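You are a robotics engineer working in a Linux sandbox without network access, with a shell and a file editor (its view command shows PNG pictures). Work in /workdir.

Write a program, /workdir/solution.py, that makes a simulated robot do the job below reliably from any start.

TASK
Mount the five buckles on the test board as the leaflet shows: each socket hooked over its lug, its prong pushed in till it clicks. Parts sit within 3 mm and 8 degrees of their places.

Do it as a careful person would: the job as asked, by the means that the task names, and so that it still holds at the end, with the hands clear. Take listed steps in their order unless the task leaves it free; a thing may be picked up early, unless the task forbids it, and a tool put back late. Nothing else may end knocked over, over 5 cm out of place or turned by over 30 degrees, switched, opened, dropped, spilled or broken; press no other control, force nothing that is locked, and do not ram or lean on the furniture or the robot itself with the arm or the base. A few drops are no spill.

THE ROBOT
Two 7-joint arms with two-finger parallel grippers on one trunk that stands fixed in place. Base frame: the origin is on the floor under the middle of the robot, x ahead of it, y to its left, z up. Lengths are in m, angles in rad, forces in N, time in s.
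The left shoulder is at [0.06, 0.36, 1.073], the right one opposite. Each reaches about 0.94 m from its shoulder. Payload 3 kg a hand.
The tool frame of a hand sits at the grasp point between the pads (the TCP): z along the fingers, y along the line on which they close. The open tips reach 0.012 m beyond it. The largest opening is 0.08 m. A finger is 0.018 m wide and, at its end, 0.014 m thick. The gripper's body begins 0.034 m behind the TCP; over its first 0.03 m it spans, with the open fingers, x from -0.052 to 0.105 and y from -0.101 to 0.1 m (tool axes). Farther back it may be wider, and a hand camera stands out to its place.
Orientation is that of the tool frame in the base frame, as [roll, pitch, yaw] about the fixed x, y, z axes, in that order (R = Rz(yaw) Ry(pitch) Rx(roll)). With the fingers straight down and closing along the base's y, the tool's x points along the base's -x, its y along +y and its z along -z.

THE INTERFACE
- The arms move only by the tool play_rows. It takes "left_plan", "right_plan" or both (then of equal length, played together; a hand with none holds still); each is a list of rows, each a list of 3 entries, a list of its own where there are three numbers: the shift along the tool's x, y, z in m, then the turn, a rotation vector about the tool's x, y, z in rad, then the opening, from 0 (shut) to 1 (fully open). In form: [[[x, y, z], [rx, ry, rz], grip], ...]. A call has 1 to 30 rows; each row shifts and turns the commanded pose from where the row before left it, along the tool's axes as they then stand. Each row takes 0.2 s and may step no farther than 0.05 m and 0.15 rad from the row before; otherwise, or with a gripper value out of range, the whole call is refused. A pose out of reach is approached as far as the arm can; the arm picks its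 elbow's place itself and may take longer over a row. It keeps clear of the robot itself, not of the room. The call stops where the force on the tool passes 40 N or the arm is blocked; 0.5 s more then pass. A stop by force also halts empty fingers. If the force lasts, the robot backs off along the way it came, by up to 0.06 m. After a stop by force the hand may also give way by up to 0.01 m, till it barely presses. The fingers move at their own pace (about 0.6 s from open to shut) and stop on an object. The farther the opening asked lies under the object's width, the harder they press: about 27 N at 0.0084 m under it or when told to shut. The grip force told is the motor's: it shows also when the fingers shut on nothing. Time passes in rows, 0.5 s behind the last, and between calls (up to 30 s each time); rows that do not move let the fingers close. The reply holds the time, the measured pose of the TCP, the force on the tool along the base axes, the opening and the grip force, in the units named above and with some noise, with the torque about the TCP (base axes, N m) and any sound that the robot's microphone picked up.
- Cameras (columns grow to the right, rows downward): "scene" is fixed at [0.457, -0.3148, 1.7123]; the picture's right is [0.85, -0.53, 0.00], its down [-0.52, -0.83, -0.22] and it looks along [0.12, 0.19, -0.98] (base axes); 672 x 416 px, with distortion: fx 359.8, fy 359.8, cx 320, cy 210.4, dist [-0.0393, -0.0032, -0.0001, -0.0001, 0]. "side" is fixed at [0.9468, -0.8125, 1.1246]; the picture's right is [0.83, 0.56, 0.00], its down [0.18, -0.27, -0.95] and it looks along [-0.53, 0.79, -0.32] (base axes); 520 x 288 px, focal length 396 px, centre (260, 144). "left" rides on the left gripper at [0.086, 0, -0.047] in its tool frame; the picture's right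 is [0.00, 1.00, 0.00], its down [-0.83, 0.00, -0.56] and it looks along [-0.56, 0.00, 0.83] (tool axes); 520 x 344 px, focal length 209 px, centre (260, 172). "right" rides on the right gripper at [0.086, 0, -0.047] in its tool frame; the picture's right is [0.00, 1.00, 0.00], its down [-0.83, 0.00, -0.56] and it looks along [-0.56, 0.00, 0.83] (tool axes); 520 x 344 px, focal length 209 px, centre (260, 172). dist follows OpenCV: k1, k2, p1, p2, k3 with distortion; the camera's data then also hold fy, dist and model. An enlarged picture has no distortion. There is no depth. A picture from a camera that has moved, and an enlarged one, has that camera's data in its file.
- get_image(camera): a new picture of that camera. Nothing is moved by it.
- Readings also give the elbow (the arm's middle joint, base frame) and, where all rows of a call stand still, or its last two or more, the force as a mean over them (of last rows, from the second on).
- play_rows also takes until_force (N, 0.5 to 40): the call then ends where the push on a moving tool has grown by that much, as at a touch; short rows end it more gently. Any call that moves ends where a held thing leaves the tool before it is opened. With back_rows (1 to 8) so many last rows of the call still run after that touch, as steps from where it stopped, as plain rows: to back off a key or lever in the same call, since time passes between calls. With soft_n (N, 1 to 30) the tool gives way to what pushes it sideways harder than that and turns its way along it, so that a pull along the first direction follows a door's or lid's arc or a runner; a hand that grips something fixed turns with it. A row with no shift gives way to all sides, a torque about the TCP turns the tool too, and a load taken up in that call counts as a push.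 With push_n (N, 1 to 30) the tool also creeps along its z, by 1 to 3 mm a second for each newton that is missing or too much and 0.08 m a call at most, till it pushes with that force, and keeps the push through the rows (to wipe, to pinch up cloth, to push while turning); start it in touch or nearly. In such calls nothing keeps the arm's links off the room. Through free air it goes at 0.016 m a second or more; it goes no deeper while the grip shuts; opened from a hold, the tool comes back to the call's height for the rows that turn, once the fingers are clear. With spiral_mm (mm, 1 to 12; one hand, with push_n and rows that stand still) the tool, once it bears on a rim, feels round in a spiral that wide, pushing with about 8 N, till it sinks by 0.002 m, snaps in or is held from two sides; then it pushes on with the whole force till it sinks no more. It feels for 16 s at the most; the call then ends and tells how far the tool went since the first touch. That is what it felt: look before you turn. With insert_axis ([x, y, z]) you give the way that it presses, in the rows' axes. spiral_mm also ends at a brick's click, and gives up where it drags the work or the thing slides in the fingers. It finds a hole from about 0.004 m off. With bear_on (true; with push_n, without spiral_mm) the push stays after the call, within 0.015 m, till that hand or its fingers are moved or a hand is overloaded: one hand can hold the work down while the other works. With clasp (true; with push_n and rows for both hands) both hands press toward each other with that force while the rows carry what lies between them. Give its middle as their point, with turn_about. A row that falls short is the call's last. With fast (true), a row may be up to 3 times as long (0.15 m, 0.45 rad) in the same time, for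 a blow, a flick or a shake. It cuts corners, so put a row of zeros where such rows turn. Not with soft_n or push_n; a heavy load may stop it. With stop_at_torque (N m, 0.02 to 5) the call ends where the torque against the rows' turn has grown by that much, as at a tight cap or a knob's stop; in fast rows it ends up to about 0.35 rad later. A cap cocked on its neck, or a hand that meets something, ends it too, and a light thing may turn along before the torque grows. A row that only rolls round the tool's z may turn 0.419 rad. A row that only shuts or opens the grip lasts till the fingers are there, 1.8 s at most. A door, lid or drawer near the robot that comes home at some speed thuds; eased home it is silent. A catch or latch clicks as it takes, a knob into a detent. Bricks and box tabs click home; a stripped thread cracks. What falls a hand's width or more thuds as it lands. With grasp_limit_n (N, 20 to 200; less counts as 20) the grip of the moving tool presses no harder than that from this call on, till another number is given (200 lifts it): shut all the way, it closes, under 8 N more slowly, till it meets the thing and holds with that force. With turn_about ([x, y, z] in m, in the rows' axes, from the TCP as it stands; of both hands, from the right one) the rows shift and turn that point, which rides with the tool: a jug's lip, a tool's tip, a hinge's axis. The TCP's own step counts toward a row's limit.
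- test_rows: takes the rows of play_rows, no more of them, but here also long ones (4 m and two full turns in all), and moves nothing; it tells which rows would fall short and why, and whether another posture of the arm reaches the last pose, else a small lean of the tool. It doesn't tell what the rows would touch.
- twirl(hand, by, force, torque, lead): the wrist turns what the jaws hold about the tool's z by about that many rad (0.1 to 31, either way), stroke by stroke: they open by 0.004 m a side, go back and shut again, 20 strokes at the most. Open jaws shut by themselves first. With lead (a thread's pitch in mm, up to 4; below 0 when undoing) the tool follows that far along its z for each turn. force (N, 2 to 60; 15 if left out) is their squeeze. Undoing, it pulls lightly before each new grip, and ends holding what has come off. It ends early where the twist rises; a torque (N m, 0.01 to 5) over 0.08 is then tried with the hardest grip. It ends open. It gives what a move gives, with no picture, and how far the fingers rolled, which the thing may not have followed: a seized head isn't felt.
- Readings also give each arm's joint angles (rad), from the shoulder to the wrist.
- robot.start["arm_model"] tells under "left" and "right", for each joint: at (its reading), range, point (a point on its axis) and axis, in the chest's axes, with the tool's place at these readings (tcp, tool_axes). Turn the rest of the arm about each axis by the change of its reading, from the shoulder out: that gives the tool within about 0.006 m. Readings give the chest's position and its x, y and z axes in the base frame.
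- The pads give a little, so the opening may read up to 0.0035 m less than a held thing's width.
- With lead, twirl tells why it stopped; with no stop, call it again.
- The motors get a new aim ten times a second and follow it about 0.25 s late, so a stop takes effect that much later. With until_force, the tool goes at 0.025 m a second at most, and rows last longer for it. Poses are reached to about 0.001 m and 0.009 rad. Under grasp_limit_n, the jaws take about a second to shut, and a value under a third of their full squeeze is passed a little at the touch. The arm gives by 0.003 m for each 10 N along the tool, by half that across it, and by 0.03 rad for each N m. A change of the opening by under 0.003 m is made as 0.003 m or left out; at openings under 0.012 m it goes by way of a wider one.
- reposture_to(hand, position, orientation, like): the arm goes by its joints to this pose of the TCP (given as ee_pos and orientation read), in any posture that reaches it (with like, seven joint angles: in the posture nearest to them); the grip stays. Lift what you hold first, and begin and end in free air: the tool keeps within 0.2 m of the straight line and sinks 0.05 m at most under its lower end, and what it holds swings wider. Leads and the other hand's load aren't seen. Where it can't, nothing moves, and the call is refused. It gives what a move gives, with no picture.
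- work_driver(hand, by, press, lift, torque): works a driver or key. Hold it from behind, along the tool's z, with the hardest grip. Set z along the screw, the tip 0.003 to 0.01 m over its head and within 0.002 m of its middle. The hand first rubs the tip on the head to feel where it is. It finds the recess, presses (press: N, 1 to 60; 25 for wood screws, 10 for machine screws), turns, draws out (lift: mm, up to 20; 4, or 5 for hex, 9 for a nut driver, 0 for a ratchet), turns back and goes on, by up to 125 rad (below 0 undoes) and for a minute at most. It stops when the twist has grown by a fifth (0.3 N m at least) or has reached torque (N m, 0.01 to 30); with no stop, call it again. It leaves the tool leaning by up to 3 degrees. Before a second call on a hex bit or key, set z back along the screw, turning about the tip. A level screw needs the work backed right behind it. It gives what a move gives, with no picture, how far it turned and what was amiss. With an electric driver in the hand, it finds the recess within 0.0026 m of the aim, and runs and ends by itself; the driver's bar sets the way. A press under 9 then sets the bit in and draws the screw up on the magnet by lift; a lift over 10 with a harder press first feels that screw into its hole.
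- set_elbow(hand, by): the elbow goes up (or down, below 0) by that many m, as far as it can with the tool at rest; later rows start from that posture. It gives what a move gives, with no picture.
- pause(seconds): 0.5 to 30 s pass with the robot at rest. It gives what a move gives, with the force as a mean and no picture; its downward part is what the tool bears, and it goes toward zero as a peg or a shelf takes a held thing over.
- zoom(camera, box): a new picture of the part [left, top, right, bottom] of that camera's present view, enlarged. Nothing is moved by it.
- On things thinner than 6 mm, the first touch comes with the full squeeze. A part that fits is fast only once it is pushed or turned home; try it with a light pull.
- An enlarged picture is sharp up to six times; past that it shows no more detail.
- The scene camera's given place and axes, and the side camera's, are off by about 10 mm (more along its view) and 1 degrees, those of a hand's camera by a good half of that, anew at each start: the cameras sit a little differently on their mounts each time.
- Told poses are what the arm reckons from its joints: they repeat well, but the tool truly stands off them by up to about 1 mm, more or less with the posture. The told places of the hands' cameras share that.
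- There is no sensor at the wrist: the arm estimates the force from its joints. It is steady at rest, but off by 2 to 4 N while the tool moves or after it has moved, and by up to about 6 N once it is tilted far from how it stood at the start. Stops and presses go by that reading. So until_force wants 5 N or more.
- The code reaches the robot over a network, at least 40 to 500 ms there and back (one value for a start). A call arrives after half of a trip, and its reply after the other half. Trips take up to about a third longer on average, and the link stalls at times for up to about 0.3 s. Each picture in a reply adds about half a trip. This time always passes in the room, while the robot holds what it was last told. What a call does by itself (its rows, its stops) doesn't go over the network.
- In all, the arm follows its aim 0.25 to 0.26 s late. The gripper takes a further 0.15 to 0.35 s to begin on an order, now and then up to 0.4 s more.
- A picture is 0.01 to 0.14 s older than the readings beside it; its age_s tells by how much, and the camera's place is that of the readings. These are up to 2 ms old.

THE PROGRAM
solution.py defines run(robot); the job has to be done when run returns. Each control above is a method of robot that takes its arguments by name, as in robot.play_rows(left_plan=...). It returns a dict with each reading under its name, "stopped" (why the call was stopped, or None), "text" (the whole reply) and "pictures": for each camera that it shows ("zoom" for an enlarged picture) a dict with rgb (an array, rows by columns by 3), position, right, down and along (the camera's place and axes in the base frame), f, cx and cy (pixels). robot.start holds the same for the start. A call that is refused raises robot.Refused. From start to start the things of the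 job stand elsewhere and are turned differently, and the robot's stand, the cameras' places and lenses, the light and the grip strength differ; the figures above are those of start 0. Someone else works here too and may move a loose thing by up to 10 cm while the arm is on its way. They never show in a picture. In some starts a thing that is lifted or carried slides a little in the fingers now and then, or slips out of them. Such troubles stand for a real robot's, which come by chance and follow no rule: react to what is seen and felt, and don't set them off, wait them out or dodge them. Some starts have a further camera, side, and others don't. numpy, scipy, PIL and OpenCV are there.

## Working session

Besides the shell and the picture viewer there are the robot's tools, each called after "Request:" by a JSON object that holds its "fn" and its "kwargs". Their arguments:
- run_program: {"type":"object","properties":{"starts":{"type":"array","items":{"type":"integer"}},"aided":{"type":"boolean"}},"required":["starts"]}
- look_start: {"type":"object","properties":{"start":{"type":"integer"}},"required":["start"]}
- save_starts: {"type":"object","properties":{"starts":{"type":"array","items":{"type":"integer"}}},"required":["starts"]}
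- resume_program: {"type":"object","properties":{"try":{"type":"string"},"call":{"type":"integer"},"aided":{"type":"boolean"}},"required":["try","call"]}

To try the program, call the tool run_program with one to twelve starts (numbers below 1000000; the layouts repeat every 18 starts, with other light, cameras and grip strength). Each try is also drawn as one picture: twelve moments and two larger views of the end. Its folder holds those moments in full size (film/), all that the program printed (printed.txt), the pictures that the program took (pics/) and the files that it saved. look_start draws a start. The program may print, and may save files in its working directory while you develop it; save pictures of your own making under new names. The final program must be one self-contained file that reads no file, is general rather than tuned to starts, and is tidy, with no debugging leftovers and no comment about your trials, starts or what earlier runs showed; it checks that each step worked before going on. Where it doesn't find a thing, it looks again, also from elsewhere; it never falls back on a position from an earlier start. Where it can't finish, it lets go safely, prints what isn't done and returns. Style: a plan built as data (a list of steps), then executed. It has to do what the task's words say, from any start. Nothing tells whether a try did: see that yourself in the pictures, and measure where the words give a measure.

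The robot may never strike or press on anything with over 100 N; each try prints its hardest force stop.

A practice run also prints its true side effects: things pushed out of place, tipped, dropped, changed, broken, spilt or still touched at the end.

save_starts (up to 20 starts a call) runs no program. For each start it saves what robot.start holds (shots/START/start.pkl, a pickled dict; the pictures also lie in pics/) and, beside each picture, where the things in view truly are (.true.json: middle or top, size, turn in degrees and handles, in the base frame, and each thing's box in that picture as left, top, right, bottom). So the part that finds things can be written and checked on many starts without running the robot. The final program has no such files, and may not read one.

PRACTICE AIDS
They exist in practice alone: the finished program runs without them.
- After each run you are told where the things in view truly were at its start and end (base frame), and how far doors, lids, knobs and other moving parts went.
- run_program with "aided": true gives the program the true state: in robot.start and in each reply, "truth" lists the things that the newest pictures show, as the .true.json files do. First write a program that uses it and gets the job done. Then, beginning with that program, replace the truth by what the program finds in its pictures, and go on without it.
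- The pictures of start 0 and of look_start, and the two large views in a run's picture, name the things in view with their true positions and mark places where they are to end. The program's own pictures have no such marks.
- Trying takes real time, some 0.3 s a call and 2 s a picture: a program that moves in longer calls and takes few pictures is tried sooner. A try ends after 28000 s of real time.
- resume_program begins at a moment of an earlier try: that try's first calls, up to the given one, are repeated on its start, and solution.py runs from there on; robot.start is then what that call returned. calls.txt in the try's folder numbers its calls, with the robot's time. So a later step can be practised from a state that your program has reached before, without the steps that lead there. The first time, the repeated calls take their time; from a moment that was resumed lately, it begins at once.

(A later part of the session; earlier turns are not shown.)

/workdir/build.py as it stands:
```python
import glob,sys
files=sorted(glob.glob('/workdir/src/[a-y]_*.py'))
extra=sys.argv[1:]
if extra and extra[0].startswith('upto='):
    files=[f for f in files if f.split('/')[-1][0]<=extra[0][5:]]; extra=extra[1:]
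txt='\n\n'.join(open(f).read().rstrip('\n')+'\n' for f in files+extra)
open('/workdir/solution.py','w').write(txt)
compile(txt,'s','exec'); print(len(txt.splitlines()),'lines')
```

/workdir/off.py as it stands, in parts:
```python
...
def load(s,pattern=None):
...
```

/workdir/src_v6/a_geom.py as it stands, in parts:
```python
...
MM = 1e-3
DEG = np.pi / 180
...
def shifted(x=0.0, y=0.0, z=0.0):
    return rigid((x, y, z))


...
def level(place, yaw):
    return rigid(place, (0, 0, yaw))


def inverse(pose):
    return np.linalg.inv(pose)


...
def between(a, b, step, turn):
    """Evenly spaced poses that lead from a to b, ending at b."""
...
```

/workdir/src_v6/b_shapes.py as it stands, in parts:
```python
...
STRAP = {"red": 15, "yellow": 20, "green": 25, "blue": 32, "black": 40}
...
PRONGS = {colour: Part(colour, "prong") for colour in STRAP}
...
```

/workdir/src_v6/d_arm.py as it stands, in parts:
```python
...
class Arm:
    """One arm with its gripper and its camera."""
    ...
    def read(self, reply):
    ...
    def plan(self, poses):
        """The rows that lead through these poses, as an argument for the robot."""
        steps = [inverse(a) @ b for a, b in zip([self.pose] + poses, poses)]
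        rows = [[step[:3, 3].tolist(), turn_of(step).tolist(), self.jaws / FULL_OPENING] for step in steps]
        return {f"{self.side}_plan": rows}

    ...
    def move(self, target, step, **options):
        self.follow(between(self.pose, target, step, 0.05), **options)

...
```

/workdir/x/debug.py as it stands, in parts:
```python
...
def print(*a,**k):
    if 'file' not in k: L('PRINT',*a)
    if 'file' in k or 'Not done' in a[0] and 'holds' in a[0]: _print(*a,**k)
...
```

View /workdir/m.png

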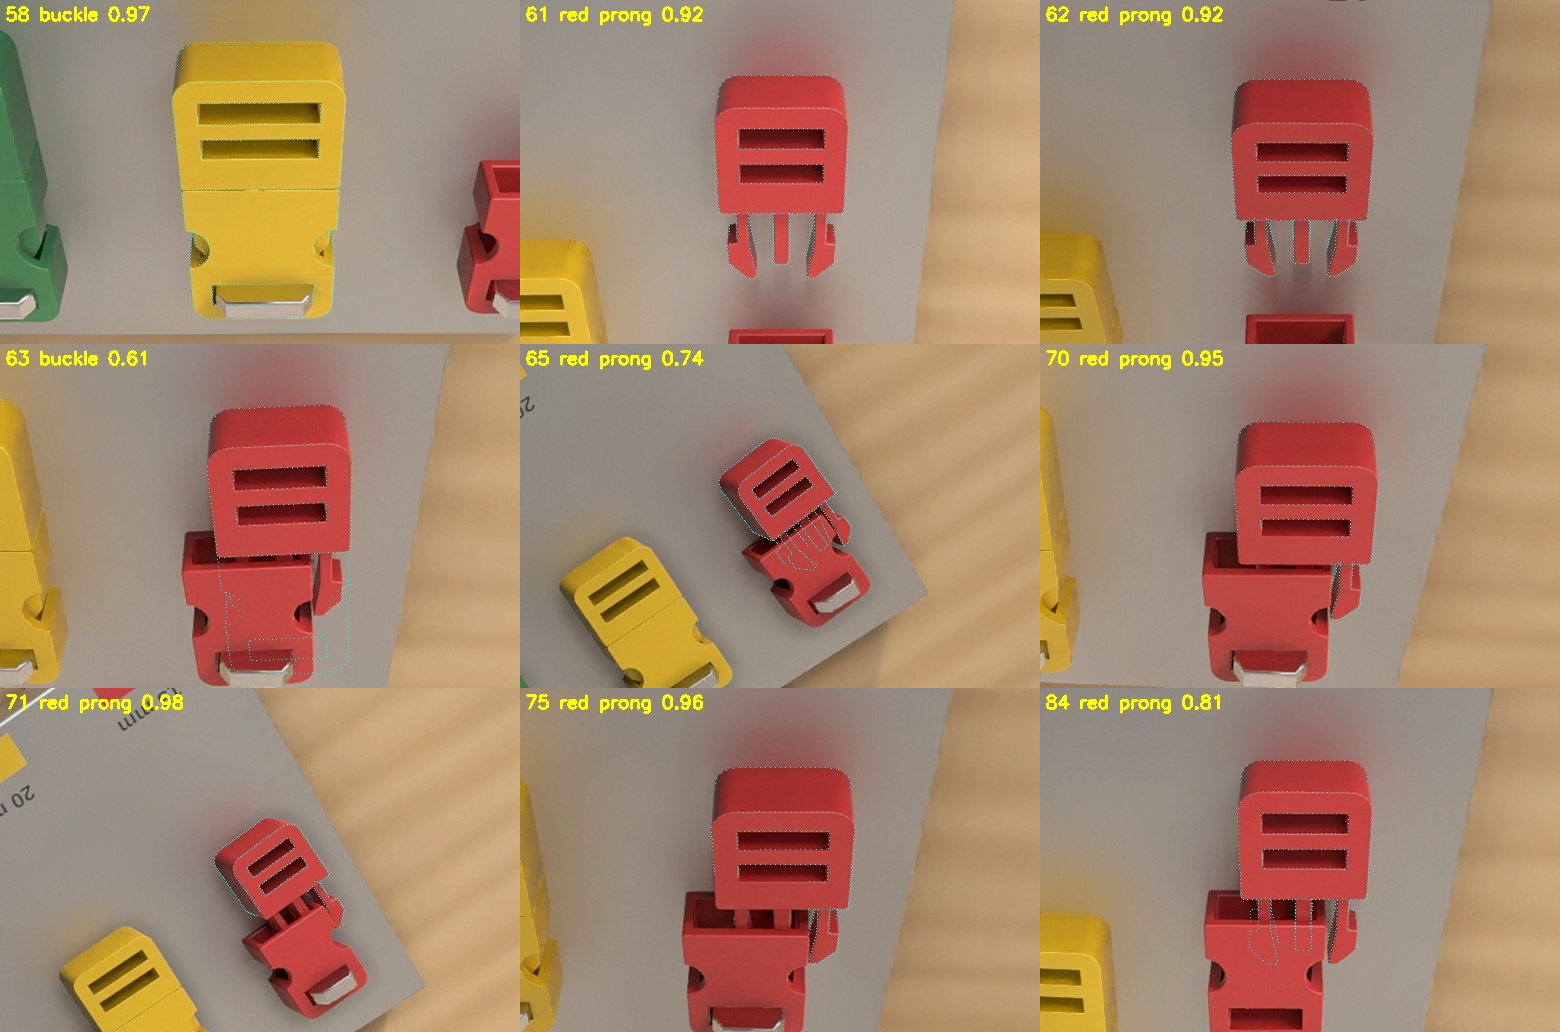

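```bash
cd /workdir && grep -n " cal " runs/047_start1025/log.txt | head; python3 - <<'E'
import pickle,glob
f=sorted(glob.glob('shots/*/start.pkl'))[0]
s=pickle.load(open(f,'rb'))
m=s['arm_model']['left']
for k in m: print(k,m[k])
E
grep -h "  Q l" runs/047_start1025/log.txt | awk '{print}' | sed -n 1,200p | cut -c1-170 | awk 'NR%3==0' | head -60
```

```text
15:  38.6 #25 cal support 0.94
16:  38.6 #25 cal left [516.0, 304.1, 735.4, 0.0, 0.0, -0.1] fix [-0.3, -1.0, -0.8, -0.0, 0.5, 0.1] frame [0.0, 0.0, 0.0, 0.0, 0.0, 0.0]
at [0.19495, 0.048, 0.0836, 2.16159, -0.00541, 0.93235, 0.28187]
range [[-2.86234, 2.86234], [-1.72788, 1.72788], [-2.86234, 2.86234], [0.10472, 3.03687], [-2.86234, 2.86234], [-0.57596, 3.12414], [-3.64774, 2.07694]]
point [[0.06, 0.36, 0.0], [0.06, 0.36, 0.0], [0.0749, 0.3571, 0.3156], [0.1541, 0.3344, 0.3117], [0.4976, 0.2354, 0.149], [0.4976, 0.2354, 0.149], [0.5822, 0.211, 0.042]]
axis [[0.0, 0.0, -1.0], [0.1938, 0.981, 0.0], [-0.0471, 0.0093, -0.9989], [0.275, 0.9614, -0.004], [-0.7713, 0.2231, 0.5961], [0.2781, 0.9606, 0.0003], [0.0, -0.0003, 1.0]]
slides [False, False, False, False, False, False, False]
tcp [0.5822, 0.211, -0.058]
tool_axes [[-1.0, -0.0002, 0.0], [-0.0002, 1.0, 0.0003], [0.0, 0.0003, -1.0]]
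  11.9 #4       Q l [-0.295 -0.002  0.433  2.524  0.002  0.62   0.482] elbow [0.141 0.348 1.389] aside -0.001 twist 73 slack 0.156 err 1.3 0.2
  22.3 #13       Q l [-0.37   0.237  0.492  2.33  -0.342  0.948 -0.239] elbow [0.209 0.376 1.363] aside 0.038 twist 14 slack 0.209 err 0.8 0.3
  37.5 #23       Q l [ 0.073 -0.447  0.353  2.564  0.457  1.213  0.819] elbow [-0.009  0.336  1.391] aside -0.050 twist 115 slack 0.137 err 2.1 0.6
  58.0 #43       Q l [-0.386 -0.946 -0.056  2.88   0.197  1.41   0.836] elbow [-0.135  0.286  1.325] aside 0.019 twist 105 slack 0.042 err 1.1 0.4
  69.4 #52       Q l [0.073 0.67  0.194 1.159 0.178 1.419 1.236] elbow [0.318 0.325 1.27 ] aside 0.016 twist 120 slack 0.043 err 0.9 0.3
  87.2 #62       Q l [-0.054  0.469  0.22   2.231 -0.04   0.88   0.194] elbow [0.275 0.354 1.318] aside 0.029 twist 56 slack 0.240 err 1.1 0.6
 102.6 #72       Q l [ 0.236  0.208 -0.056  2.587  0.031  0.344  1.724] elbow [0.203 0.33  1.365] aside -0.005 twist 145 slack 0.137 err 1.1 0.2
 125.4 #88       Q l [ 0.091  0.197 -0.068  2.608  0.03   0.332  1.562] elbow [0.203 0.353 1.367] aside -0.004 twist 136 slack 0.130 err 0.9 0.2
 139.0 #97       Q l [-0.072  0.272  0.215  2.716 -0.332  0.173  0.457] elbow [0.223 0.354 1.356] aside 0.030 twist 57 slack 0.093 err 0.3 0.3
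 153.8 #107       Q l [ 0.033  0.103  0.154  2.756 -0.063  0.279  1.813] elbow [0.173 0.344 1.379] aside 0.007 twist 146 slack 0.083 err 1.2 0.5
 176.5 #123       Q l [ 0.072  0.087 -0.054  2.78   0.035  0.281  1.557] elbow [0.17  0.357 1.381] aside -0.002 twist 136 slack 0.076 err 0.9 0.2
 190.2 #132       Q l [0.213 0.197 0.033 2.754 0.11  0.398 0.136] elbow [0.199 0.327 1.367] aside -0.002 twist 59 slack 0.084 err 0.7 0.2
 207.1 #142       Q l [ 2.028  0.71  -1.372  2.782  1.098  0.634  1.197] elbow [0.036 0.128 1.302] aside -0.225 twist 150 slack 0.046 err 0.8 0.2
 230.5 #159       Q l [ 1.796  0.417 -1.391  2.878  0.791  0.356  1.206] elbow [0.108 0.204 1.356] aside -0.146 twist 138 slack 0.027 err 0.5 0.0
 248.6 #169       Q l [ 0.309  0.761 -0.188  1.676  0.208  1.157  0.012] elbow [0.328 0.291 1.246] aside -0.031 twist 54 slack 0.127 err 1.3 0.3
 264.3 #179       Q l [ 0.654  0.543 -0.506  2.094  0.447  0.613  1.403] elbow [0.263 0.255 1.306] aside -0.076 twist 143 slack 0.228 err 0.9 0.3
 297.3 #203       Q l [ 0.529  0.529 -0.503  2.122  0.45   0.593  1.283] elbow [0.271 0.282 1.309] aside -0.076 twist 136 slack 0.235 err 0.9 0.0
 311.1 #212       Q l [ 0.361  0.452 -0.157  2.34   0.183  0.36   0.045] elbow [0.262 0.298 1.322] aside -0.025 twist 55 slack 0.209 err 0.7 0.5
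 326.4 #222       Q l [ 0.651  0.372 -0.456  2.36   0.36   0.473  1.47 ] elbow [0.228 0.277 1.34 ] aside -0.056 twist 144 slack 0.201 err 0.2 0.1
 348.8 #238       Q l [ 0.511  0.36  -0.459  2.384  0.374  0.459  1.311] elbow [0.235 0.304 1.343] aside -0.055 twist 135 slack 0.194 err 0.3 0.0
 364.6 #247       Q l [ 0.279  0.346 -0.066  2.548  0.099  0.251  0.117] elbow [0.239 0.315 1.343] aside -0.010 twist 56 slack 0.148 err 0.6 0.3
 380.4 #257       Q l [ 0.592  0.237 -0.339  2.553  0.222  0.374  1.62 ] elbow [0.2   0.299 1.362] aside -0.030 twist 147 slack 0.145 err 0.8 0.3
 405.6 #276       Q l [ 0.429  0.48  -0.028  2.164  0.028  0.501  0.621] elbow [0.26  0.271 1.315] aside -0.004 twist 82 slack 0.241 err 0.6 0.4
 418.0 #286       Q l [ 0.178  0.264  0.016  2.731 -0.007  0.143  0.199] elbow [0.219 0.33  1.357] aside 0.002 twist 56 slack 0.091 err 0.8 0.2
 433.4 #296       Q l [ 0.333  0.318 -0.066  2.709  0.147  0.12   1.7  ] elbow [0.229 0.307 1.347] aside -0.013 twist 148 slack 0.098 err 0.7 0.2
 458.8 #316       Q l [ 0.368  0.897 -0.087  1.569  0.101  0.679  1.778] elbow [0.341 0.259 1.206] aside -0.016 twist 150 slack 0.106 err 0.9 0.4
 478.0 #328       Q l [ 0.59   0.002 -0.346  2.913 -0.058  0.227  1.869] elbow [0.141 0.34  1.389] aside 0.001 twist 149 slack 0.033 err 1.3 0.0
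 513.1 #357       Q l [ 1.874  0.422 -1.44   2.873  0.761  0.391  1.267] elbow [0.096 0.203 1.357] aside -0.146 twist 141 slack 0.031 err 0.7 0.4
 534.2 #373       Q l [-0.291 -0.958 -0.195  2.885  0.103  1.389  0.942] elbow [-0.148  0.314  1.321] aside 0.062 twist 106 slack 0.042 err 1.1 0.3
 545.8 #382       Q l [0.161 0.651 0.063 1.178 0.265 1.422 1.192] elbow [0.313 0.314 1.275] aside 0.004 twist 120 slack 0.046 err 1.4 0.2
 587.3 #413       Q l [-1.478 -0.41   1.637  2.021  0.693  1.356  0.771] elbow [0.13  0.222 1.361] aside -0.114 twist 118 slack 0.216 err 0.8 0.2
 604.4 #427       Q l [ 0.063 -0.117 -0.182  2.251  0.291  1.152  1.03 ] elbow [0.105 0.372 1.396] aside 0.005 twist 117 slack 0.233 err 1.1 0.3
 619.5 #436       Q l [-1.347 -0.091  1.552  2.906 -0.305  0.283  2.079] elbow [0.134 0.315 1.388] aside -0.024 twist 145 slack 0.032 err 1.9 0.4
 667.0 #472       Q l [ 0.456 -0.513  0.028  2.627  0.307  1.199  0.929] elbow [-0.016  0.395  1.389] aside -0.002 twist 114 slack 0.121 err 1.5 0.2
 678.6 #481       Q l [ 0.044  0.695 -0.239  1.117  0.44   1.484  1.114] elbow [0.325 0.368 1.264] aside -0.021 twist 120 slack 0.039 err 1.3 0.4
 697.8 #492       Q l [ 0.374  0.18  -0.093  2.887  0.269  0.075  1.583] elbow [0.191 0.317 1.369] aside -0.015 twist 147 slack 0.040 err 0.7 0.3
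 721.5 #507       Q l [ 0.063 -1.086 -0.562  2.875 -0.201  1.405  1.269] elbow [-0.184  0.42   1.282] aside 0.180 twist 106 slack 0.044 err 0.6 0.3
 734.5 #517       Q l [ 0.267  0.684 -0.091  1.124  0.353  1.459  1.157] elbow [0.316 0.298 1.266] aside -0.008 twist 120 slack 0.040 err 0.5 0.2
 766.4 #534       Q l [ 0.559  0.044 -0.272  2.066  0.325  1.189  1.025] elbow [0.151 0.33  1.385] aside -0.005 twist 118 slack 0.219 err 2.4 0.6
 780.0 #547       Q l [ 0.38  -0.14  -0.496  2.258  0.244  1.141  1.061] elbow [0.101 0.386 1.396] aside 0.020 twist 117 slack 0.231 err 1.6 0.3
 794.2 #556       Q l [ 0.6   -0.005 -0.4    2.915 -0.023  0.237  1.749] elbow [0.139 0.345 1.389] aside 0.002 twist 144 slack 0.033 err 2.0 0.4
 824.3 #577       Q l [ 0.909 -0.562 -0.407  2.63   0.089  1.166  1.119] elbow [0.021 0.463 1.381] aside 0.076 twist 114 slack 0.123 err 1.9 0.4
 837.9 #587       Q l [ 0.037  0.693 -0.23   1.117  0.435  1.482  1.117] elbow [0.324 0.369 1.265] aside -0.020 twist 120 slack 0.040 err 1.0 0.3
 851.1 #596       Q l [ 0.246  0.257 -0.009  2.868  0.106  0.017  1.663] elbow [0.215 0.322 1.358] aside -0.005 twist 145 slack 0.047 err 0.8 0.0
 882.8 #617       Q l [-0.082 -1.025 -0.436  2.883 -0.087  1.386  1.145] elbow [-0.173  0.376  1.301] aside 0.138 twist 106 slack 0.042 err 0.9 0.2
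 894.9 #626       Q l [ 0.387  0.689 -0.283  1.134  0.468  1.477  1.105] elbow [0.311 0.282 1.267] aside -0.025 twist 120 slack 0.042 err 0.9 0.2
 912.2 #636       Q l [ 0.405  0.592 -0.216  2.079  0.264  0.496 -0.061] elbow [0.29  0.281 1.29 ] aside -0.038 twist 52 slack 0.222 err 0.3 0.3
 927.5 #646       Q l [ 0.764  0.574 -0.559  2.075  0.515  0.625  1.374] elbow [0.256 0.232 1.301] aside -0.087 twist 144 slack 0.224 err 0.8 0.2
 957.4 #669       Q l [ 0.119  0.894 -0.175  1.414  0.182  0.853 -0.386] elbow [0.357 0.339 1.208] aside -0.026 twist 28 slack 0.079 err 1.7 0.3
 970.5 #679       Q l [ 0.415  0.459 -0.206  2.339  0.251  0.361 -0.052] elbow [0.261 0.29  1.32 ] aside -0.034 twist 52 slack 0.208 err 0.5 0.3
 986.5 #689       Q l [ 0.675  0.543 -0.405  2.297  0.572  0.398  1.319] elbow [0.259 0.243 1.304] aside -0.076 twist 144 slack 0.213 err 0.4 0.4
1011.8 #709       Q l [ 0.993  0.297 -0.813  2.585  0.115  0.375  1.62 ] elbow [0.19  0.27  1.359] aside -0.068 twist 137 slack 0.137 err 0.4 0.3
1018.6 #715       Q l [ 0.99   0.003 -0.778  2.911 -0.009  0.23   1.749] elbow [0.141 0.342 1.389] aside -0.000 twist 145 slack 0.034 err 1.0 0.3
1049.5 #734       Q l [ 0.82  -0.543 -0.316  2.634  0.129  1.168  1.08 ] elbow [0.013 0.448 1.384] aside 0.058 twist 114 slack 0.121 err 1.6 0.3
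1062.8 #744       Q l [ 0.038  0.686 -0.232  1.131  0.44   1.471  1.11 ] elbow [0.323 0.369 1.267] aside -0.021 twist 120 slack 0.041 err 0.5 0.2
1075.8 #753       Q l [0.246 0.258 0.    2.864 0.141 0.019 1.641] elbow [0.216 0.321 1.358] aside -0.006 twist 145 slack 0.048 err 1.0 0.3
1105.7 #771       Q l [-0.042 -1.03  -0.468  2.876 -0.115  1.389  1.18 ] elbow [-0.174  0.388  1.299] aside 0.148 twist 106 slack 0.045 err 0.7 0.5
1117.1 #780       Q l [ 0.426  0.702 -0.349  1.126  0.517  1.491  1.087] elbow [0.311 0.277 1.264] aside -0.031 twist 120 slack 0.041 err 0.8 0.3
1148.7 #797       Q l [ 0.833  0.04  -0.543  2.077  0.333  1.182  1.021] elbow [0.148 0.327 1.386] aside -0.008 twist 118 slack 0.221 err 2.3 0.4
1162.0 #808       Q l [-0.017 -0.119 -0.113  2.257  0.305  1.152  1.021] elbow [0.104 0.37  1.396] aside 0.003 twist 117 slack 0.230 err 1.2 0.5
```

```bash
cd /workdir && cat > solution.py <<'E'
import numpy as np
from scipy.spatial.transform import Rotation as R
np.set_printoptions(precision=3,suppress=True,linewidth=200)
def run(robot):
    r=robot.start
    B=np.array([516.0,304.1,735.4])
    def show(r): print('%.1f'%r['time'],(np.array(r['left_ee_pos'])*1e3-B).round(1),np.degrees(r['left_orientation']).round(1),np.array(r['left_ft_force']).round(1),np.array(r['left_joint angles']),bool(r.get('stopped')))
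    show(r)
    for k in range(8):
        M=R.from_euler('xyz',r['left_orientation']).as_matrix()
        step=(M.T@np.array([0,0.0025,0])).tolist()
        r=robot.play_rows(left_plan=[[step,[0,0,0],0.0]]*2,until_force=11)
        show(r)
        if r['stopped']: break
E
```

```text
(no output)
```

Request:
{"fn": "resume_program", "kwargs": {"try": "047_start1025", "call": 337}}

```text
start 1025: the program ran to its end; ended at 498 s after 8 calls; force stops 0; side effects: prong red is still touched; picture: runs/048_start1025/film.png
truly, at the start (base frame, m): buckle socket middle [0.276, 0.139, 0.726], turned 23.0 degrees; buckle socket middle [0.369, 0.166, 0.726], turned 8.0 degrees; buckle socket middle [0.294, 0.347, 0.726], turned -6.0 degrees; buckle socket middle [0.474, 0.14, 0.726], turned 20.0 degrees; buckle socket middle [0.303, 0.282, 0.727], turned -1.0 degrees; buckle prong middle [0.722, 0.171, 0.726], turned -1.0 degrees; buckle prong middle [0.577, 0.142, 0.726], turned 14.0 degrees; buckle prong middle [0.773, 0.159, 0.726], turned -3.0 degrees; buckle prong middle [0.784, 0.372, 0.726], turned -15.0 degrees; buckle prong middle [0.757, 0.258, 0.727], turned -17.0 degrees; light switch rocker middle [0.4, 0.684, 1.193], turned to 7.0 degrees (shut -7.0, open 7.0); leaflet middle [0.561, 0.563, 0.853], turned 3.0 degrees; bearing block middle [0.855, 0.15, 0.743], turned 6.0 degrees; test board middle [0.515, 0.305, 0.736], turned 0.0 degrees; bearing block middle [0.855, 0.215, 0.743], turned 14.0 degrees; bearing block middle [0.915, 0.15, 0.743], turned -9.0 degrees
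truly, at the end (base frame, m): buckle socket middle [0.387, 0.349, 0.742], turned 1.0 degrees; buckle socket middle [0.44, 0.347, 0.742], turned 1.0 degrees; buckle socket middle [0.497, 0.346, 0.742], turned 0.0 degrees; buckle socket middle [0.56, 0.342, 0.742], turned 0.0 degrees; buckle socket middle [0.631, 0.34, 0.743], turned 0.0 degrees; buckle prong middle [0.388, 0.329, 0.743], turned 0.0 degrees; buckle prong middle [0.44, 0.328, 0.742], turned 1.0 degrees; buckle prong middle [0.497, 0.327, 0.742], turned 0.0 degrees; buckle prong middle [0.784, 0.372, 0.726], turned -15.0 degrees; buckle prong middle [0.757, 0.258, 0.727], turned -17.0 degrees; test board middle [0.515, 0.305, 0.736], turned 0.0 degrees; leaflet middle [0.561, 0.563, 0.853], turned 3.0 degrees
truly, parts that move: light switch rocker turns from -7 (shut) to 7 (open) degrees: 7 at the start, 7 to 7 on the way, 7 at the end; door lever turns from 0 (shut) to 40 (open) degrees: -0 at the start, -0 to -0 on the way, -0 at the end
490.4 [-127.6  -26.6   16.6] [179.9   9.8 -90. ] [-1.9 -1.1 -2. ] [ 1.382  0.564 -0.745  2.71   1.136  0.265  1.133] False
491.4 [-128.1  -21.2   17.1] [-180.     9.8  -90. ] [-2.  -0.9 -0.3] [ 1.368  0.559 -0.744  2.716  1.143  0.258  1.114] False
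492.3 [-127.6  -16.3   17.4] [179.9   9.8 -90. ] [-1.9 -0.3 -0.8] [ 1.354  0.557 -0.74   2.717  1.148  0.255  1.096] False
493.3 [-128.2  -11.4   17.5] [179.9   9.8 -90. ] [-0.7 -1.1  0.3] [ 1.339  0.553 -0.737  2.723  1.157  0.248  1.075] False
494.2 [-127.5   -6.    17.2] [179.9   9.8 -90. ] [-1.1 -2.1 -0.9] [ 1.321  0.553 -0.731  2.723  1.164  0.243  1.054] False
495.2 [-128.1   -1.3   17.2] [179.9   9.8 -90. ] [-1.  -1.2  0.4] [ 1.306  0.55  -0.726  2.726  1.175  0.237  1.033] False
496.2 [-128.2    3.8   17.1] [179.9   9.8 -89.9] [-2.  -1.8 -0.8] [ 1.288  0.548 -0.723  2.728  1.183  0.23   1.012] False
497.1 [-127.4    9.2   17. ] [-180.     9.8  -90. ] [-0.7 -1.3 -0.5] [ 1.271  0.548 -0.719  2.728  1.19   0.227  0.991] False
498.1 [-127.8   13.7   17.8] [179.9   9.7 -89.9] [-4.1 -3.6 -0.6] [ 1.258  0.543 -0.717  2.733  1.196  0.223  0.974] False
```

```bash
cd /workdir && grep -n "red socket" runs/047_start1025/log.txt | head -20 | cut -c1-200; sed -n '/^ 19[0-9]\./,/^ 23[5-9]\./p' runs/047_start1025/log.txt | cut -c1-200 | head -50; ls runs/047_start1025 | grep -v ov_ | head -40
```

```text
18:  42.6 #29   anyhow red socket [-233.3, -179.8, -16.0, 0.0, -0.0, 22.8] 0.78 ov 1
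106: 176.5 #124 STEP ('red socket', 'lay it where the jaws have room', 0)
107: 176.5 #124   GRIP red socket ('left', 'hold', [1.9, 16.1, 17.1, -9.4, 9.4, -89.6], 'jaws 41', 'slack 51', False) 0.0s
110: 181.1 #127   lying red socket moved [0.3, -0.9, -0.0, -0.0, -0.0, 0.2] at [-232.7, -180.5, -16.0, 0.0, -0.0, 23.0] 0.89 ov 30
116: 191.2 #134   held red socket [-0.0, -1.0, 0.1, 0.3, 1.4, 0.3] 0.87 ov 31
122: 201.1 #141   lying red socket moved [-0.2, 0.3, 0.0, 0.0, -0.0, -0.6] at [-128.7, -43.8, 0.0, 0.0, -0.0, -0.6] 0.88 ov 32
123: 201.1 #141 STEP ('red socket', 'hook it over its lug', 0)
124: 201.1 #141   GRIP red socket ('left', 'hold', [0.0, 21.2, 16.9, 10.0, 0.0, 0.0], 'jaws 32', 'slack 62', False) 0.0s
128: 209.3 #145   lying red socket moved [-0.4, 1.4, -0.0, -0.0, -0.0, -0.0] at [-129.1, -42.4, -0.0, -0.0, -0.0, -0.6] 0.94 ov 33
134: 218.1 #152   held red socket [-0.2, -0.6, 0.8, -0.2, -0.2, -0.2] 0.78 ov 34
138: 230.5 #160   lying red socket moved [0.4, 0.1, -0.0, -0.0, -0.0, 0.1] at [-128.1, 28.0, -0.0, -0.0, -0.0, 0.1] 0.88 ov 35
331: 515.2 #360 STEP ('red socket', 'lay it where the jaws have room', 1)
335: 524.5 #365   anyhow red socket [-133.7, 33.7, -0.0, -0.0, 0.0, -174.8] 0.54 ov 64
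341: 530.9 #372   anyhow red socket [-126.4, 28.4, -0.0, 0.0, -0.0, 4.3] 0.62 ov 69
 190.2 #132       Q l [0.213 0.197 0.033 2.754 0.11  0.398 0.136] elbow [0.199 0.327 1.367] aside -0.002 twist 59 slack 0.084 err 0.7 0.2
 191.2 #134   held red socket [-0.0, -1.0, 0.1, 0.3, 1.4, 0.3] 0.87 ov 31
 192.4 #135       Q l [0.208 0.194 0.038 2.768 0.122 0.368 0.122] elbow [0.198 0.328 1.367] aside -0.001 twist 59 slack 0.080 err 0.7 0.2
 194.8 #136    lower left -0.1 off [-0.2  0.9] F [-0.6 -1.2 -0.2] False
 197.0 #137    lower left 2.5 off [-0.1  0.6] F [-1.1  0.   0.9] True
 198.6 #138    jaws 40.5 -> 40.5
 201.1 #140       Q l [0.204 0.066 0.024 2.745 0.091 0.517 0.131] elbow [0.161 0.337 1.383] aside -0.002 twist 58 slack 0.087 err 0.5 0.0
 201.1 #141   lying red socket moved [-0.2, 0.3, 0.0, 0.0, -0.0, -0.6] at [-128.7, -43.8, 0.0, 0.0, -0.0, -0.6] 0.88 ov 32
 201.1 #141 STEP ('red socket', 'hook it over its lug', 0)
 201.1 #141   GRIP red socket ('left', 'hold', [0.0, 21.2, 16.9, 10.0, 0.0, 0.0], 'jaws 32', 'slack 62', False) 0.0s
 201.1 #141    route left [(-112, -26, 91), (-112, -26, 91), (-129, -36, 91), (-129, -36, 91)]
 207.1 #142       Q l [ 2.028  0.71  -1.372  2.782  1.098  0.634  1.197] elbow [0.036 0.128 1.302] aside -0.225 twist 150 slack 0.046 err 0.8 0.2
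 208.2 #143       UNWIND [ 2.028  0.71  -1.372  2.782  1.098  0.634  1.197] -> [ 1.965  0.475 -1.37   2.82   0.806  0.449  1.388] moved 0.5
 209.3 #145   lying red socket moved [-0.4, 1.4, -0.0, -0.0, -0.0, -0.0] at [-129.1, -42.4, -0.0, -0.0, -0.0, -0.6] 0.94 ov 33
 210.8 #146       Q l [ 1.459  0.508 -0.848  2.756  1.038  0.274  1.185] elbow [0.144 0.167 1.322] aside -0.155 twist 148 slack 0.055 err 0.9 0.2
 212.5 #147    lower left 0.1 off [-0.6  0.5] F [-0.9 -2.7  0.7] False
 213.9 #148    jaws 0.0 -> 22.7
 215.3 #149    route left [(-129, -21, 49), (-129, -21, 49), (-129, 50, 49), (-129, 50, 49)]
 217.0 #150       Q l [ 1.321  0.429 -0.915  2.826  0.988  0.213  1.026] elbow [0.167 0.204 1.339] aside -0.141 twist 136 slack 0.035 err 0.2 0.2
 218.1 #152   held red socket [-0.2, -0.6, 0.8, -0.2, -0.2, -0.2] 0.78 ov 34
 226.7 #156    lower left 1.6 off [ 0.1 -0.2] F [-1.8  2.   5. ] False
 228.0 #157    jaws 31.7 -> 31.7
 230.5 #159       Q l [ 1.796  0.417 -1.391  2.878  0.791  0.356  1.206] elbow [0.108 0.204 1.356] aside -0.146 twist 138 slack 0.027 err 0.5 0.0
 230.5 #160   lying red socket moved [0.4, 0.1, -0.0, -0.0, -0.0, 0.1] at [-128.1, 28.0, -0.0, -0.0, -0.0, 0.1] 0.88 ov 35
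 230.5 #160 STEP ('black socket', 'lay it where the jaws have room', 0)
 230.5 #160   GRIP black socket ('left', 'hold', [3.8, 24.2, 18.1, -19.6, 19.6, -88.4], 'jaws 57', 'slack 67', False) 0.0s
 230.5 #160    route left [(-128, 36, 90), (-128, 36, 90), (-177, -23, 90), (-177, -23, 90)]
 234.8 #161       Q l [ 1.419  0.257 -1.086  2.747  0.497  0.778 -0.169] elbow [0.15  0.255 1.369] aside -0.083 twist 60 slack 0.079 err 0.9 0.1
 237.2 #162       UNWIND [ 1.419  0.257 -1.086  2.747  0.497  0.778 -0.169] -> [ 0.485  0.106 -0.234  2.768  0.188  0.709  0.058] moved 0.3
calls.txt
film
film.png
fit002.pkl
fit005.pkl
fit008.pkl
fit011.pkl
fit013.pkl
fit014.pkl
fit016.pkl
fit018.pkl
fit063.pkl
fit064.pkl
fit065.pkl
fit067.pkl
fit069.pkl
fit073.pkl
fit078.pkl
fit082.pkl
fit087.pkl
fit092.pkl
fit097.pkl
fit114.pkl
fit115.pkl
fit120.pkl
fit121.pkl
log.txt
map1.pkl
map10.pkl
map11.pkl
map12.pkl
map13.pkl
map2.pkl
map3.pkl
map4.pkl
map5.pkl
map6.pkl
map7.pkl
map8.pkl
map9.pkl
```

```bash
cd /workdir && cat > solution.py <<'E'
import numpy as np
from scipy.spatial.transform import Rotation as R
np.set_printoptions(precision=3,suppress=True,linewidth=200)
def run(robot):
    r=robot.start
    B=np.array([516.0,304.1,735.4])
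    def show(r): print('%.1f'%r['time'],(np.array(r['left_ee_pos'])*1e3-B).round(1),np.degrees(r['left_orientation']).round(1),np.array(r['left_ft_force']).round(1),np.array(r['left_joint angles']),r.get('stopped'))
    show(r)
    M=R.from_euler('xyz',r['left_orientation']).as_matrix()
    step=(M.T@np.array([-0.00003,0.0025,0.00003])).tolist()
    r=robot.play_rows(left_plan=[[step,[0,0,0],0.0]]*16,until_force=11)
    show(r); print(r['text'])
E
```

```text
(no output)
```

Request:
{"fn": "resume_program", "kwargs": {"try": "047_start1025", "call": 337}}

```text
start 1025: the program ran to its end; ended at 494 s after 1 calls; force stops 0; side effects: prong red is still touched; picture: runs/049_start1025/film.png
truly, at the start (base frame, m): buckle socket middle [0.276, 0.139, 0.726], turned 23.0 degrees; buckle socket middle [0.369, 0.166, 0.726], turned 8.0 degrees; buckle socket middle [0.294, 0.347, 0.726], turned -6.0 degrees; buckle socket middle [0.474, 0.14, 0.726], turned 20.0 degrees; buckle socket middle [0.303, 0.282, 0.727], turned -1.0 degrees; buckle prong middle [0.722, 0.171, 0.726], turned -1.0 degrees; buckle prong middle [0.577, 0.142, 0.726], turned 14.0 degrees; buckle prong middle [0.773, 0.159, 0.726], turned -3.0 degrees; buckle prong middle [0.784, 0.372, 0.726], turned -15.0 degrees; buckle prong middle [0.757, 0.258, 0.727], turned -17.0 degrees; light switch rocker middle [0.4, 0.684, 1.193], turned to 7.0 degrees (shut -7.0, open 7.0); leaflet middle [0.561, 0.563, 0.853], turned 3.0 degrees; bearing block middle [0.855, 0.15, 0.743], turned 6.0 degrees; test board middle [0.515, 0.305, 0.736], turned 0.0 degrees; bearing block middle [0.855, 0.215, 0.743], turned 14.0 degrees; bearing block middle [0.915, 0.15, 0.743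], turned -9.0 degrees
truly, at the end (base frame, m): buckle socket middle [0.387, 0.349, 0.742], turned 1.0 degrees; buckle socket middle [0.44, 0.347, 0.742], turned 1.0 degrees; buckle socket middle [0.497, 0.346, 0.742], turned 0.0 degrees; buckle socket middle [0.56, 0.342, 0.742], turned 0.0 degrees; buckle socket middle [0.631, 0.34, 0.743], turned 0.0 degrees; buckle prong middle [0.388, 0.33, 0.742], turned 0.0 degrees; buckle prong middle [0.44, 0.328, 0.742], turned 1.0 degrees; buckle prong middle [0.497, 0.327, 0.742], turned 0.0 degrees; buckle prong middle [0.784, 0.372, 0.726], turned -15.0 degrees; buckle prong middle [0.757, 0.258, 0.727], turned -17.0 degrees; test board middle [0.515, 0.305, 0.736], turned 0.0 degrees; leaflet middle [0.561, 0.563, 0.853], turned 3.0 degrees
truly, parts that move: light switch rocker turns from -7 (shut) to 7 (open) degrees: 7 at the start, 7 to 7 on the way, 7 at the end
490.4 [-127.6  -26.6   16.6] [179.9   9.8 -90. ] [-1.9 -1.1 -2. ] [ 1.382  0.564 -0.745  2.71   1.136  0.265  1.133] None
494.4 [-128.3   13.5   16.9] [179.8   9.6 -90.2] [-4.8 -6.5 -0.1] [ 1.251  0.543 -0.712  2.731  1.199  0.223  0.963] None
time: 494.4
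left_ee_pos: [0.3877, 0.3176, 0.7523]
left_orientation: [3.138, 0.168, -1.574]
left_ft_force: [-4.8, -6.5, -0.1]
left_moment: [0.04, -0.15, 0.07]
left_opening: 0.0224
left_gripper_force: 31.2
left_joint angles: [1.251, 0.543, -0.712, 2.731, 1.199, 0.223, 0.963]
left_elbow: [0.179, 0.1709, 1.3109]
right_ee_pos: [0.3802, -0.3599, 1.153]
right_orientation: [-3.142, 0.0, 3.141]
right_ft_force: [1.2, 0.8, 0.7]
right_moment: [-0.09, -0.02, -0.19]
right_opening: 0.0801
right_gripper_force: 0.2
right_joint angles: [0.276, -0.789, -0.209, 2.543, -0.152, 1.381, 0.155]
right_elbow: [-0.097, -0.4221, 1.3531]
left joints allow a turn about the tool's z of: [6.283, -1.222]
chest position: [-0.0003, -0.0, 1.0729]
chest axes: [[1.0, 0.0, 0.0001], [0.0, 1.0, 0.0001], [-0.0001, -0.0001, 1.0]]
```

```bash
cd /workdir && cat > solution.py <<'E'
import numpy as np
np.set_printoptions(precision=3,suppress=True,linewidth=200)
def run(robot):
    r=robot.start
    print(r['text'][:900])
    r=robot.pause(seconds=1); print(r['text'][:400])
    robot.zoom(camera='left',box=[180,150,340,300])
E
awk '$1>=230 && $1<=490' runs/047_start1025/log.txt | grep -E "SURVEY|cal|buckle|PRINT|HEARD" | cut -c1-200
```

```text
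 395.4 #269    HEARD snap
 401.8 #275   lying buckle moved [0.3, 1.0, 0.0, 0.0, -0.0, 0.2] at [-18.2, 22.4, 0.0, 0.0, -0.0, 0.2] 0.93 ov 53
 445.4 #305    HEARD snap
 452.6 #312   lying buckle moved [0.6, 0.0, 0.0, 0.0, -0.0, 0.6] at [-75.4, 24.6, 0.0, 0.0, -0.0, 0.6] 0.97 ov 58
```

Request:
{"fn": "resume_program", "kwargs": {"try": "047_start1025", "call": 338}}

```text
start 1025: the program ran to its end; ended at 496 s after 2 calls; force stops 0; side effects: prong red is still touched; picture: runs/050_start1025/film.png
truly, at the start (base frame, m): buckle socket middle [0.276, 0.139, 0.726], turned 23.0 degrees; buckle socket middle [0.369, 0.166, 0.726], turned 8.0 degrees; buckle socket middle [0.294, 0.347, 0.726], turned -6.0 degrees; buckle socket middle [0.474, 0.14, 0.726], turned 20.0 degrees; buckle socket middle [0.303, 0.282, 0.727], turned -1.0 degrees; buckle prong middle [0.722, 0.171, 0.726], turned -1.0 degrees; buckle prong middle [0.577, 0.142, 0.726], turned 14.0 degrees; buckle prong middle [0.773, 0.159, 0.726], turned -3.0 degrees; buckle prong middle [0.784, 0.372, 0.726], turned -15.0 degrees; buckle prong middle [0.757, 0.258, 0.727], turned -17.0 degrees; light switch rocker middle [0.4, 0.684, 1.193], turned to 7.0 degrees (shut -7.0, open 7.0); leaflet middle [0.561, 0.563, 0.853], turned 3.0 degrees; bearing block middle [0.855, 0.15, 0.743], turned 6.0 degrees; test board middle [0.515, 0.305, 0.736], turned 0.0 degrees; bearing block middle [0.855, 0.215, 0.743], turned 14.0 degrees; bearing block middle [0.915, 0.15, 0.743], turned -9.0 degrees
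truly, at the end (base frame, m): buckle socket middle [0.388, 0.349, 0.742], turned 5.0 degrees; buckle socket middle [0.44, 0.347, 0.742], turned 1.0 degrees; buckle socket middle [0.497, 0.346, 0.742], turned 0.0 degrees; buckle socket middle [0.56, 0.342, 0.742], turned 0.0 degrees; buckle socket middle [0.631, 0.34, 0.743], turned 0.0 degrees; buckle prong middle [0.382, 0.329, 0.742], turned 2.0 degrees; buckle prong middle [0.44, 0.328, 0.742], turned 1.0 degrees; buckle prong middle [0.497, 0.327, 0.742], turned 0.0 degrees; buckle prong middle [0.784, 0.372, 0.726], turned -15.0 degrees; buckle prong middle [0.757, 0.258, 0.727], turned -17.0 degrees; test board middle [0.515, 0.305, 0.736], turned 0.0 degrees; leaflet middle [0.561, 0.563, 0.853], turned 3.0 degrees
truly, parts that move: light switch rocker turns from -7 (shut) to 7 (open) degrees: 7 at the start, 7 to 7 on the way, 7 at the end
time: 494.6
left_ee_pos: [0.3826, 0.3176, 0.7521]
left_orientation: [3.131, 0.171, -1.557]
left_ft_force: [-9.5, -2.3, 1.1]
left_moment: [0.23, 0.16, 0.27]
left_opening: 0.0224
left_gripper_force: 30.8
left_joint angles: [1.269, 0.545, -0.721, 2.742, 1.192, 0.232, 0.997]
left_elbow: [0.1761, 0.169, 1.311]
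right_ee_pos: [0.3801, -0.3598, 1.1531]
right_orientation: [-3.142, 0.0, 3.141]
right_ft_force: [1.2, 1.3, 0.8]
right_moment: [-0.21, -0.02, -0.18]
right_opening: 0.0801
right_gripper_force: 0.0
right_joint angles: [0.276, -0.789, -0.209, 2.543, -0.152, 1.381, 0.155]
right_elbow: [-0.096, -0.4221, 1.3531]
left joints allow a turn about the tool's z of: [6.283, -1.222]
chest position: [-0.0004, 0.0001, 1.0729]
chest axes: [[1.0, 0.0, 0.0002], [0.0, 1.0, 0.0], [-0.0002, 0.0, 1.0]]
stopped in row 17 (left hand): the force on the tool changed by as much as was asked; the commanded pose now 
time: 496.1
left_ee_pos: [0.3824, 0.3176, 0.7521]
left_orientation: [3.131, 0.171, -1.557]
left_ft_force: [-9.7, -2.3, 0.9]
left_mean force: [-9.65, -2.2, 1.22]
left_moment: [0.19, 0.1, 0.32]
left_opening: 0.0224
left_gripper_force: 31.2
left_joint angles: [1.269, 0.543, -0.721, 2.742, 1.192, 0.232, 0.997]
left_elbow: [0.1758, 0.1701, 1.3111]
right_ee_pos: [0.3801, -0.3599, 1.1531]
right_orientati
```

```bash
cd /workdir && cat > x/rep1.py <<'E'
np.set_printoptions(precision=3,suppress=True,linewidth=200)
def run(robot):
    arm=Arm.__new__(Arm); arm.robot=robot; arm.side='left'; arm.frame=np.eye(4); arm.heard=''; arm.jaws=0.0; arm.read(robot.start)
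    board=level([.516,.3041,.7354],-0.1*DEG)
    def show(): print(np.r_[(inverse(board)@arm.pose)[:3,3]*1e3].round(1),arm.force,np.array(arm.joints),arm.stopped)
    show()
    held=inverse(arm.pose)@board@level([-.1283,-.0139,0],0.1*DEG)
    mouth=board@level([-.1281,.028,0],0); ahead=mouth[:3,1]
    def depth(): return ((arm.pose @ held)[:3, 3] - mouth[:3, 3]) @ ahead
    def tool(at_depth): return mouth @ shifted(0, at_depth, 0.5 * MM) @ inverse(held)
    print(arm.plan(between(arm.pose,tool(depth()+2*MM),2*MM,.05)))
    arm.move(tool(min(depth() + 2 * MM, 0.0)), 2 * MM, until_force=11); show()
    print(arm.plan(between(arm.pose,tool(0),2.5*MM,.05))['left_plan'][:2])
    arm.move(tool(0.0), 2.5 * MM, until_force=11); show()
E
python3 build.py upto=d x/rep1.py
```

```text
782 lines
```

Request:
{"fn": "resume_program", "kwargs": {"try": "047_start1025", "call": 336}}

```text
start 1025: the program ran to its end; ended at 494 s after 2 calls; force stops 0; side effects: prong red is still touched; picture: runs/051_start1025/film.png
truly, at the start (base frame, m): buckle socket middle [0.276, 0.139, 0.726], turned 23.0 degrees; buckle socket middle [0.369, 0.166, 0.726], turned 8.0 degrees; buckle socket middle [0.294, 0.347, 0.726], turned -6.0 degrees; buckle socket middle [0.474, 0.14, 0.726], turned 20.0 degrees; buckle socket middle [0.303, 0.282, 0.727], turned -1.0 degrees; buckle prong middle [0.722, 0.171, 0.726], turned -1.0 degrees; buckle prong middle [0.577, 0.142, 0.726], turned 14.0 degrees; buckle prong middle [0.773, 0.159, 0.726], turned -3.0 degrees; buckle prong middle [0.784, 0.372, 0.726], turned -15.0 degrees; buckle prong middle [0.757, 0.258, 0.727], turned -17.0 degrees; light switch rocker middle [0.4, 0.684, 1.193], turned to 7.0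 degrees (shut -7.0, open 7.0); leaflet middle [0.561, 0.563, 0.853], turned 3.0 degrees; bearing block middle [0.855, 0.15, 0.743], turned 6.0 degrees; test board middle [0.515, 0.305, 0.736], turned 0.0 degrees; bearing block middle [0.855, 0.215, 0.743], turned 14.0 degrees; bearing block middle [0.915, 0.15, 0.743], turned -9.0 degrees
truly, at the end (base frame, m): buckle socket middle [0.387, 0.349, 0.742], turned 0.0 degrees; buckle socket middle [0.44, 0.347, 0.742], turned 1.0 degrees; buckle socket middle [0.497, 0.346, 0.742], turned 0.0 degrees; buckle socket middle [0.56, 0.342, 0.742], turned 0.0 degrees; buckle socket middle [0.631, 0.34, 0.743], turned 0.0 degrees; buckle prong middle [0.388, 0.33, 0.742], turned 0.0 degrees; buckle prong middle [0.44, 0.328, 0.742], turned 1.0 degrees; buckle prong middle [0.497, 0.327, 0.742], turned 0.0 degrees; buckle prong middle [0.784, 0.372, 0.726], turned -15.0 degrees; buckle prong middle [0.757, 0.258, 0.727], turned -17.0 degrees; test board middle [0.515, 0.305, 0.736], turned 0.0 degrees; leaflet middle [0.561, 0.563, 0.853], turned 3.0 degrees
truly, parts that move: light switch rocker turns from -7 (shut) to 7 (open) degrees: 7 at the start, 7 to 7 on the way, 7 at the end; door lever turns from 0 (shut) to 40 (open) degrees: -0 at the start, -0 to -0 on the way, -0 at the end
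[-128.1  -28.2   16.6] [-1.5 -0.3 -1.5] [ 1.388  0.562 -0.745  2.71   1.136  0.265  1.138] None
{'left_plan': [[[-0.0010276195250274456, -8.891986500442206e-05, -7.63859259276245e-05], [0.00014849946237280865, -1.369580999869466e-06, 0.0008599358019001437], 0.0], [[-0.0010276957199201742, -8.80474875560866e-05, -7.63713786881004e-05], [0.00014849946237280897, -1.3695809999106944e-06, 0.0008599358019001431], 0.0]]}
[-127.7  -26.8   16.6] [-1.9 -1.1 -2. ] [ 1.382  0.564 -0.745  2.71   1.136  0.265  1.133] None
[[[-0.00235256430047609, 8.819321642927758e-06, 0.0003764234553687018], [1.747052498503615e-05, -1.6112717647727568e-07, 0.00010116891787060506], 0.0], [[-0.0023525633352106667, 9.063904296224834e-06, 0.000376423678215998], [1.747052498503647e-05, -1.6112717643604715e-07, 0.00010116891787060511], 0.0]]
[-128.5   13.5   17.2] [-3.  -6.1 -0.2] [ 1.248  0.541 -0.709  2.731  1.206  0.218  0.956] None
```

```bash
cd /workdir && cat > t33.py <<'E'
import glob,re,sys,numpy as np
exec(open('src/a_geom.py').read()); exec(open('src/b_shapes.py').read())
rows=[]
for f in sorted(glob.glob('runs/0[2-9]*/log.txt')):
    if len(sys.argv)>1 and f<'runs/'+sys.argv[1]: continue
    L=open(f).read().splitlines(); cur=None; seq=[]; snap=None; hold=None
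    def flush():
        global seq,snap
        if seq and cur:
            rows.append((f.split('/')[1],cur,np.array(seq),snap,hold))
        seq=[];snap=None
    for l in L:
        m=re.search(r"STEP \('(\w+) prong', 'push",l)
        if 'STEP' in l:
            flush(); cur=m and m.group(1)
        m=re.search(r"GRIP \w+ prong \('\w+', 'hold', \[([^\]]*)\]",l)
        if m: hold=[float(x) for x in m.group(1).split(',')]
        m=re.search(r"press \[([^\]]*)\] \[([^\]]*)\]",l)
        if m: seq.append([float(x) for x in m.group(1).split(',')]+[float(x) for x in m.group(2).split()])
        if 'HEARD snap' in l and snap is None: snap=len(seq)
    flush()
print(len(rows))
for c in STRAP:
    R=[r for r in rows if r[1]==c and r[3] is not None and r[4]]
    seat=PRONGS[c].seat[:2,3]*1e3
    x0=np.array([r[2][0,0]-seat[0] for r in R]); fx=np.array([r[2][0,3] for r in R])
    xm=np.array([abs(r[2][:,0]-seat[0]).max() for r in R]); fxm=np.array([abs(r[2][:,3]).max() for r in R])
    d0=np.array([r[2][0,1]-r[4][1]-seat[1] for r in R]); dm=np.array([r[2][:,1].max()-r[4][1]-seat[1] for r in R]); F=np.array([-r[2][:,4].min() for r in R])
    p=lambda a:np.percentile(a,[0,5,50,95,100]).round(1)
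    print(c,len(R),'x0',p(x0),'xmax',p(xm),'fx0',p(fx),'fxmax',p(fxm),'\n     d0',p(d0),'dmax',p(dm),'F',p(F))
    for r,d,f_,x in zip(R,dm,F,xm):
        if d>3.2 or x>2.6: print('        ',r[0],d.round(1),f_,x.round(1))
for r in rows:
    if r[3] is None: print('nosnap',r[0],r[1],r[2][0],r[2][:,1].max(),-r[2][:,4].min())
E
python3 t33.py
```

```text
381
red 75 x0 [-1.2 -1.1 -0.1  0.7  1.3] xmax [0.1 0.2 0.6 1.2 1.4] fx0 [-3.7 -2.5  0.   2.2  3.5] fxmax [0.8 1.  1.7 3.6 4.9] 
     d0 [-2.3 -1.3 -0.6  0.4  2.5] dmax [-0.6  0.4  1.2  2.2  3.9] F [11.3 12.4 18.9 23.4 25.3]
         046_start5004 3.9 16.4 0.5
yellow 78 x0 [-1.3 -1.1 -0.1  0.8  1.5] xmax [0.2 0.3 0.6 1.1 1.6] fx0 [-4.4 -2.5 -0.1  1.6  2.7] fxmax [0.5 0.7 1.8 3.4 5.6] 
     d0 [-2.3 -1.4 -0.5  0.5  1.1] dmax [0.1 0.5 1.2 2.1 2.6] F [15.3 15.8 20.2 24.1 28.7]
green 77 x0 [-1.1 -0.9  0.1  0.8  1.6] xmax [0.4 0.4 0.7 1.2 1.6] fx0 [-4.6 -2.8 -0.3  1.1  1.5] fxmax [0.8 1.  1.8 4.8 5.4] 
     d0 [-2.2 -1.3 -0.5  0.2  0.4] dmax [-0.1  0.2  1.1  1.8  2.3] F [11.6 12.9 18.  24.7 25.4]
blue 72 x0 [-1.3 -0.8  0.   0.8  1.5] xmax [0.3 0.4 0.7 1.1 1.6] fx0 [-3.  -2.4 -0.2  1.7  2.9] fxmax [0.9 1.2 2.3 3.8 4.4] 
     d0 [-2.1 -1.7 -0.7  0.2  1.1] dmax [-0.4  0.4  1.   2.   2.6] F [10.2 12.2 18.4 23.8 26. ]
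black 76 x0 [-1.2 -0.7  0.2  1.1  1.2] xmax [0.3 0.4 0.8 1.2 1.8] fx0 [-2.5 -2.2 -0.6  1.4  2.9] fxmax [0.9 1.5 2.7 5.1 5.7] 
     d0 [-1.9 -1.5 -0.5  0.6  1.3] dmax [-0.3  0.1  1.1  2.2  2.5] F [12.2 13.8 18.6 22.8 28.2]
nosnap 047_start1025 red [-133.4   13.1   16.8   -9.5   -2.3    1.1] 21.7 26.1
nosnap 047_start1025 red [-132.2    9.9   17.5   -2.1   -3.    -1.3] 18.9 27.1
nosnap 047_start1025 red [-132.4   11.4   16.7   -5.1   -0.8    0.2] 21.9 23.5
```

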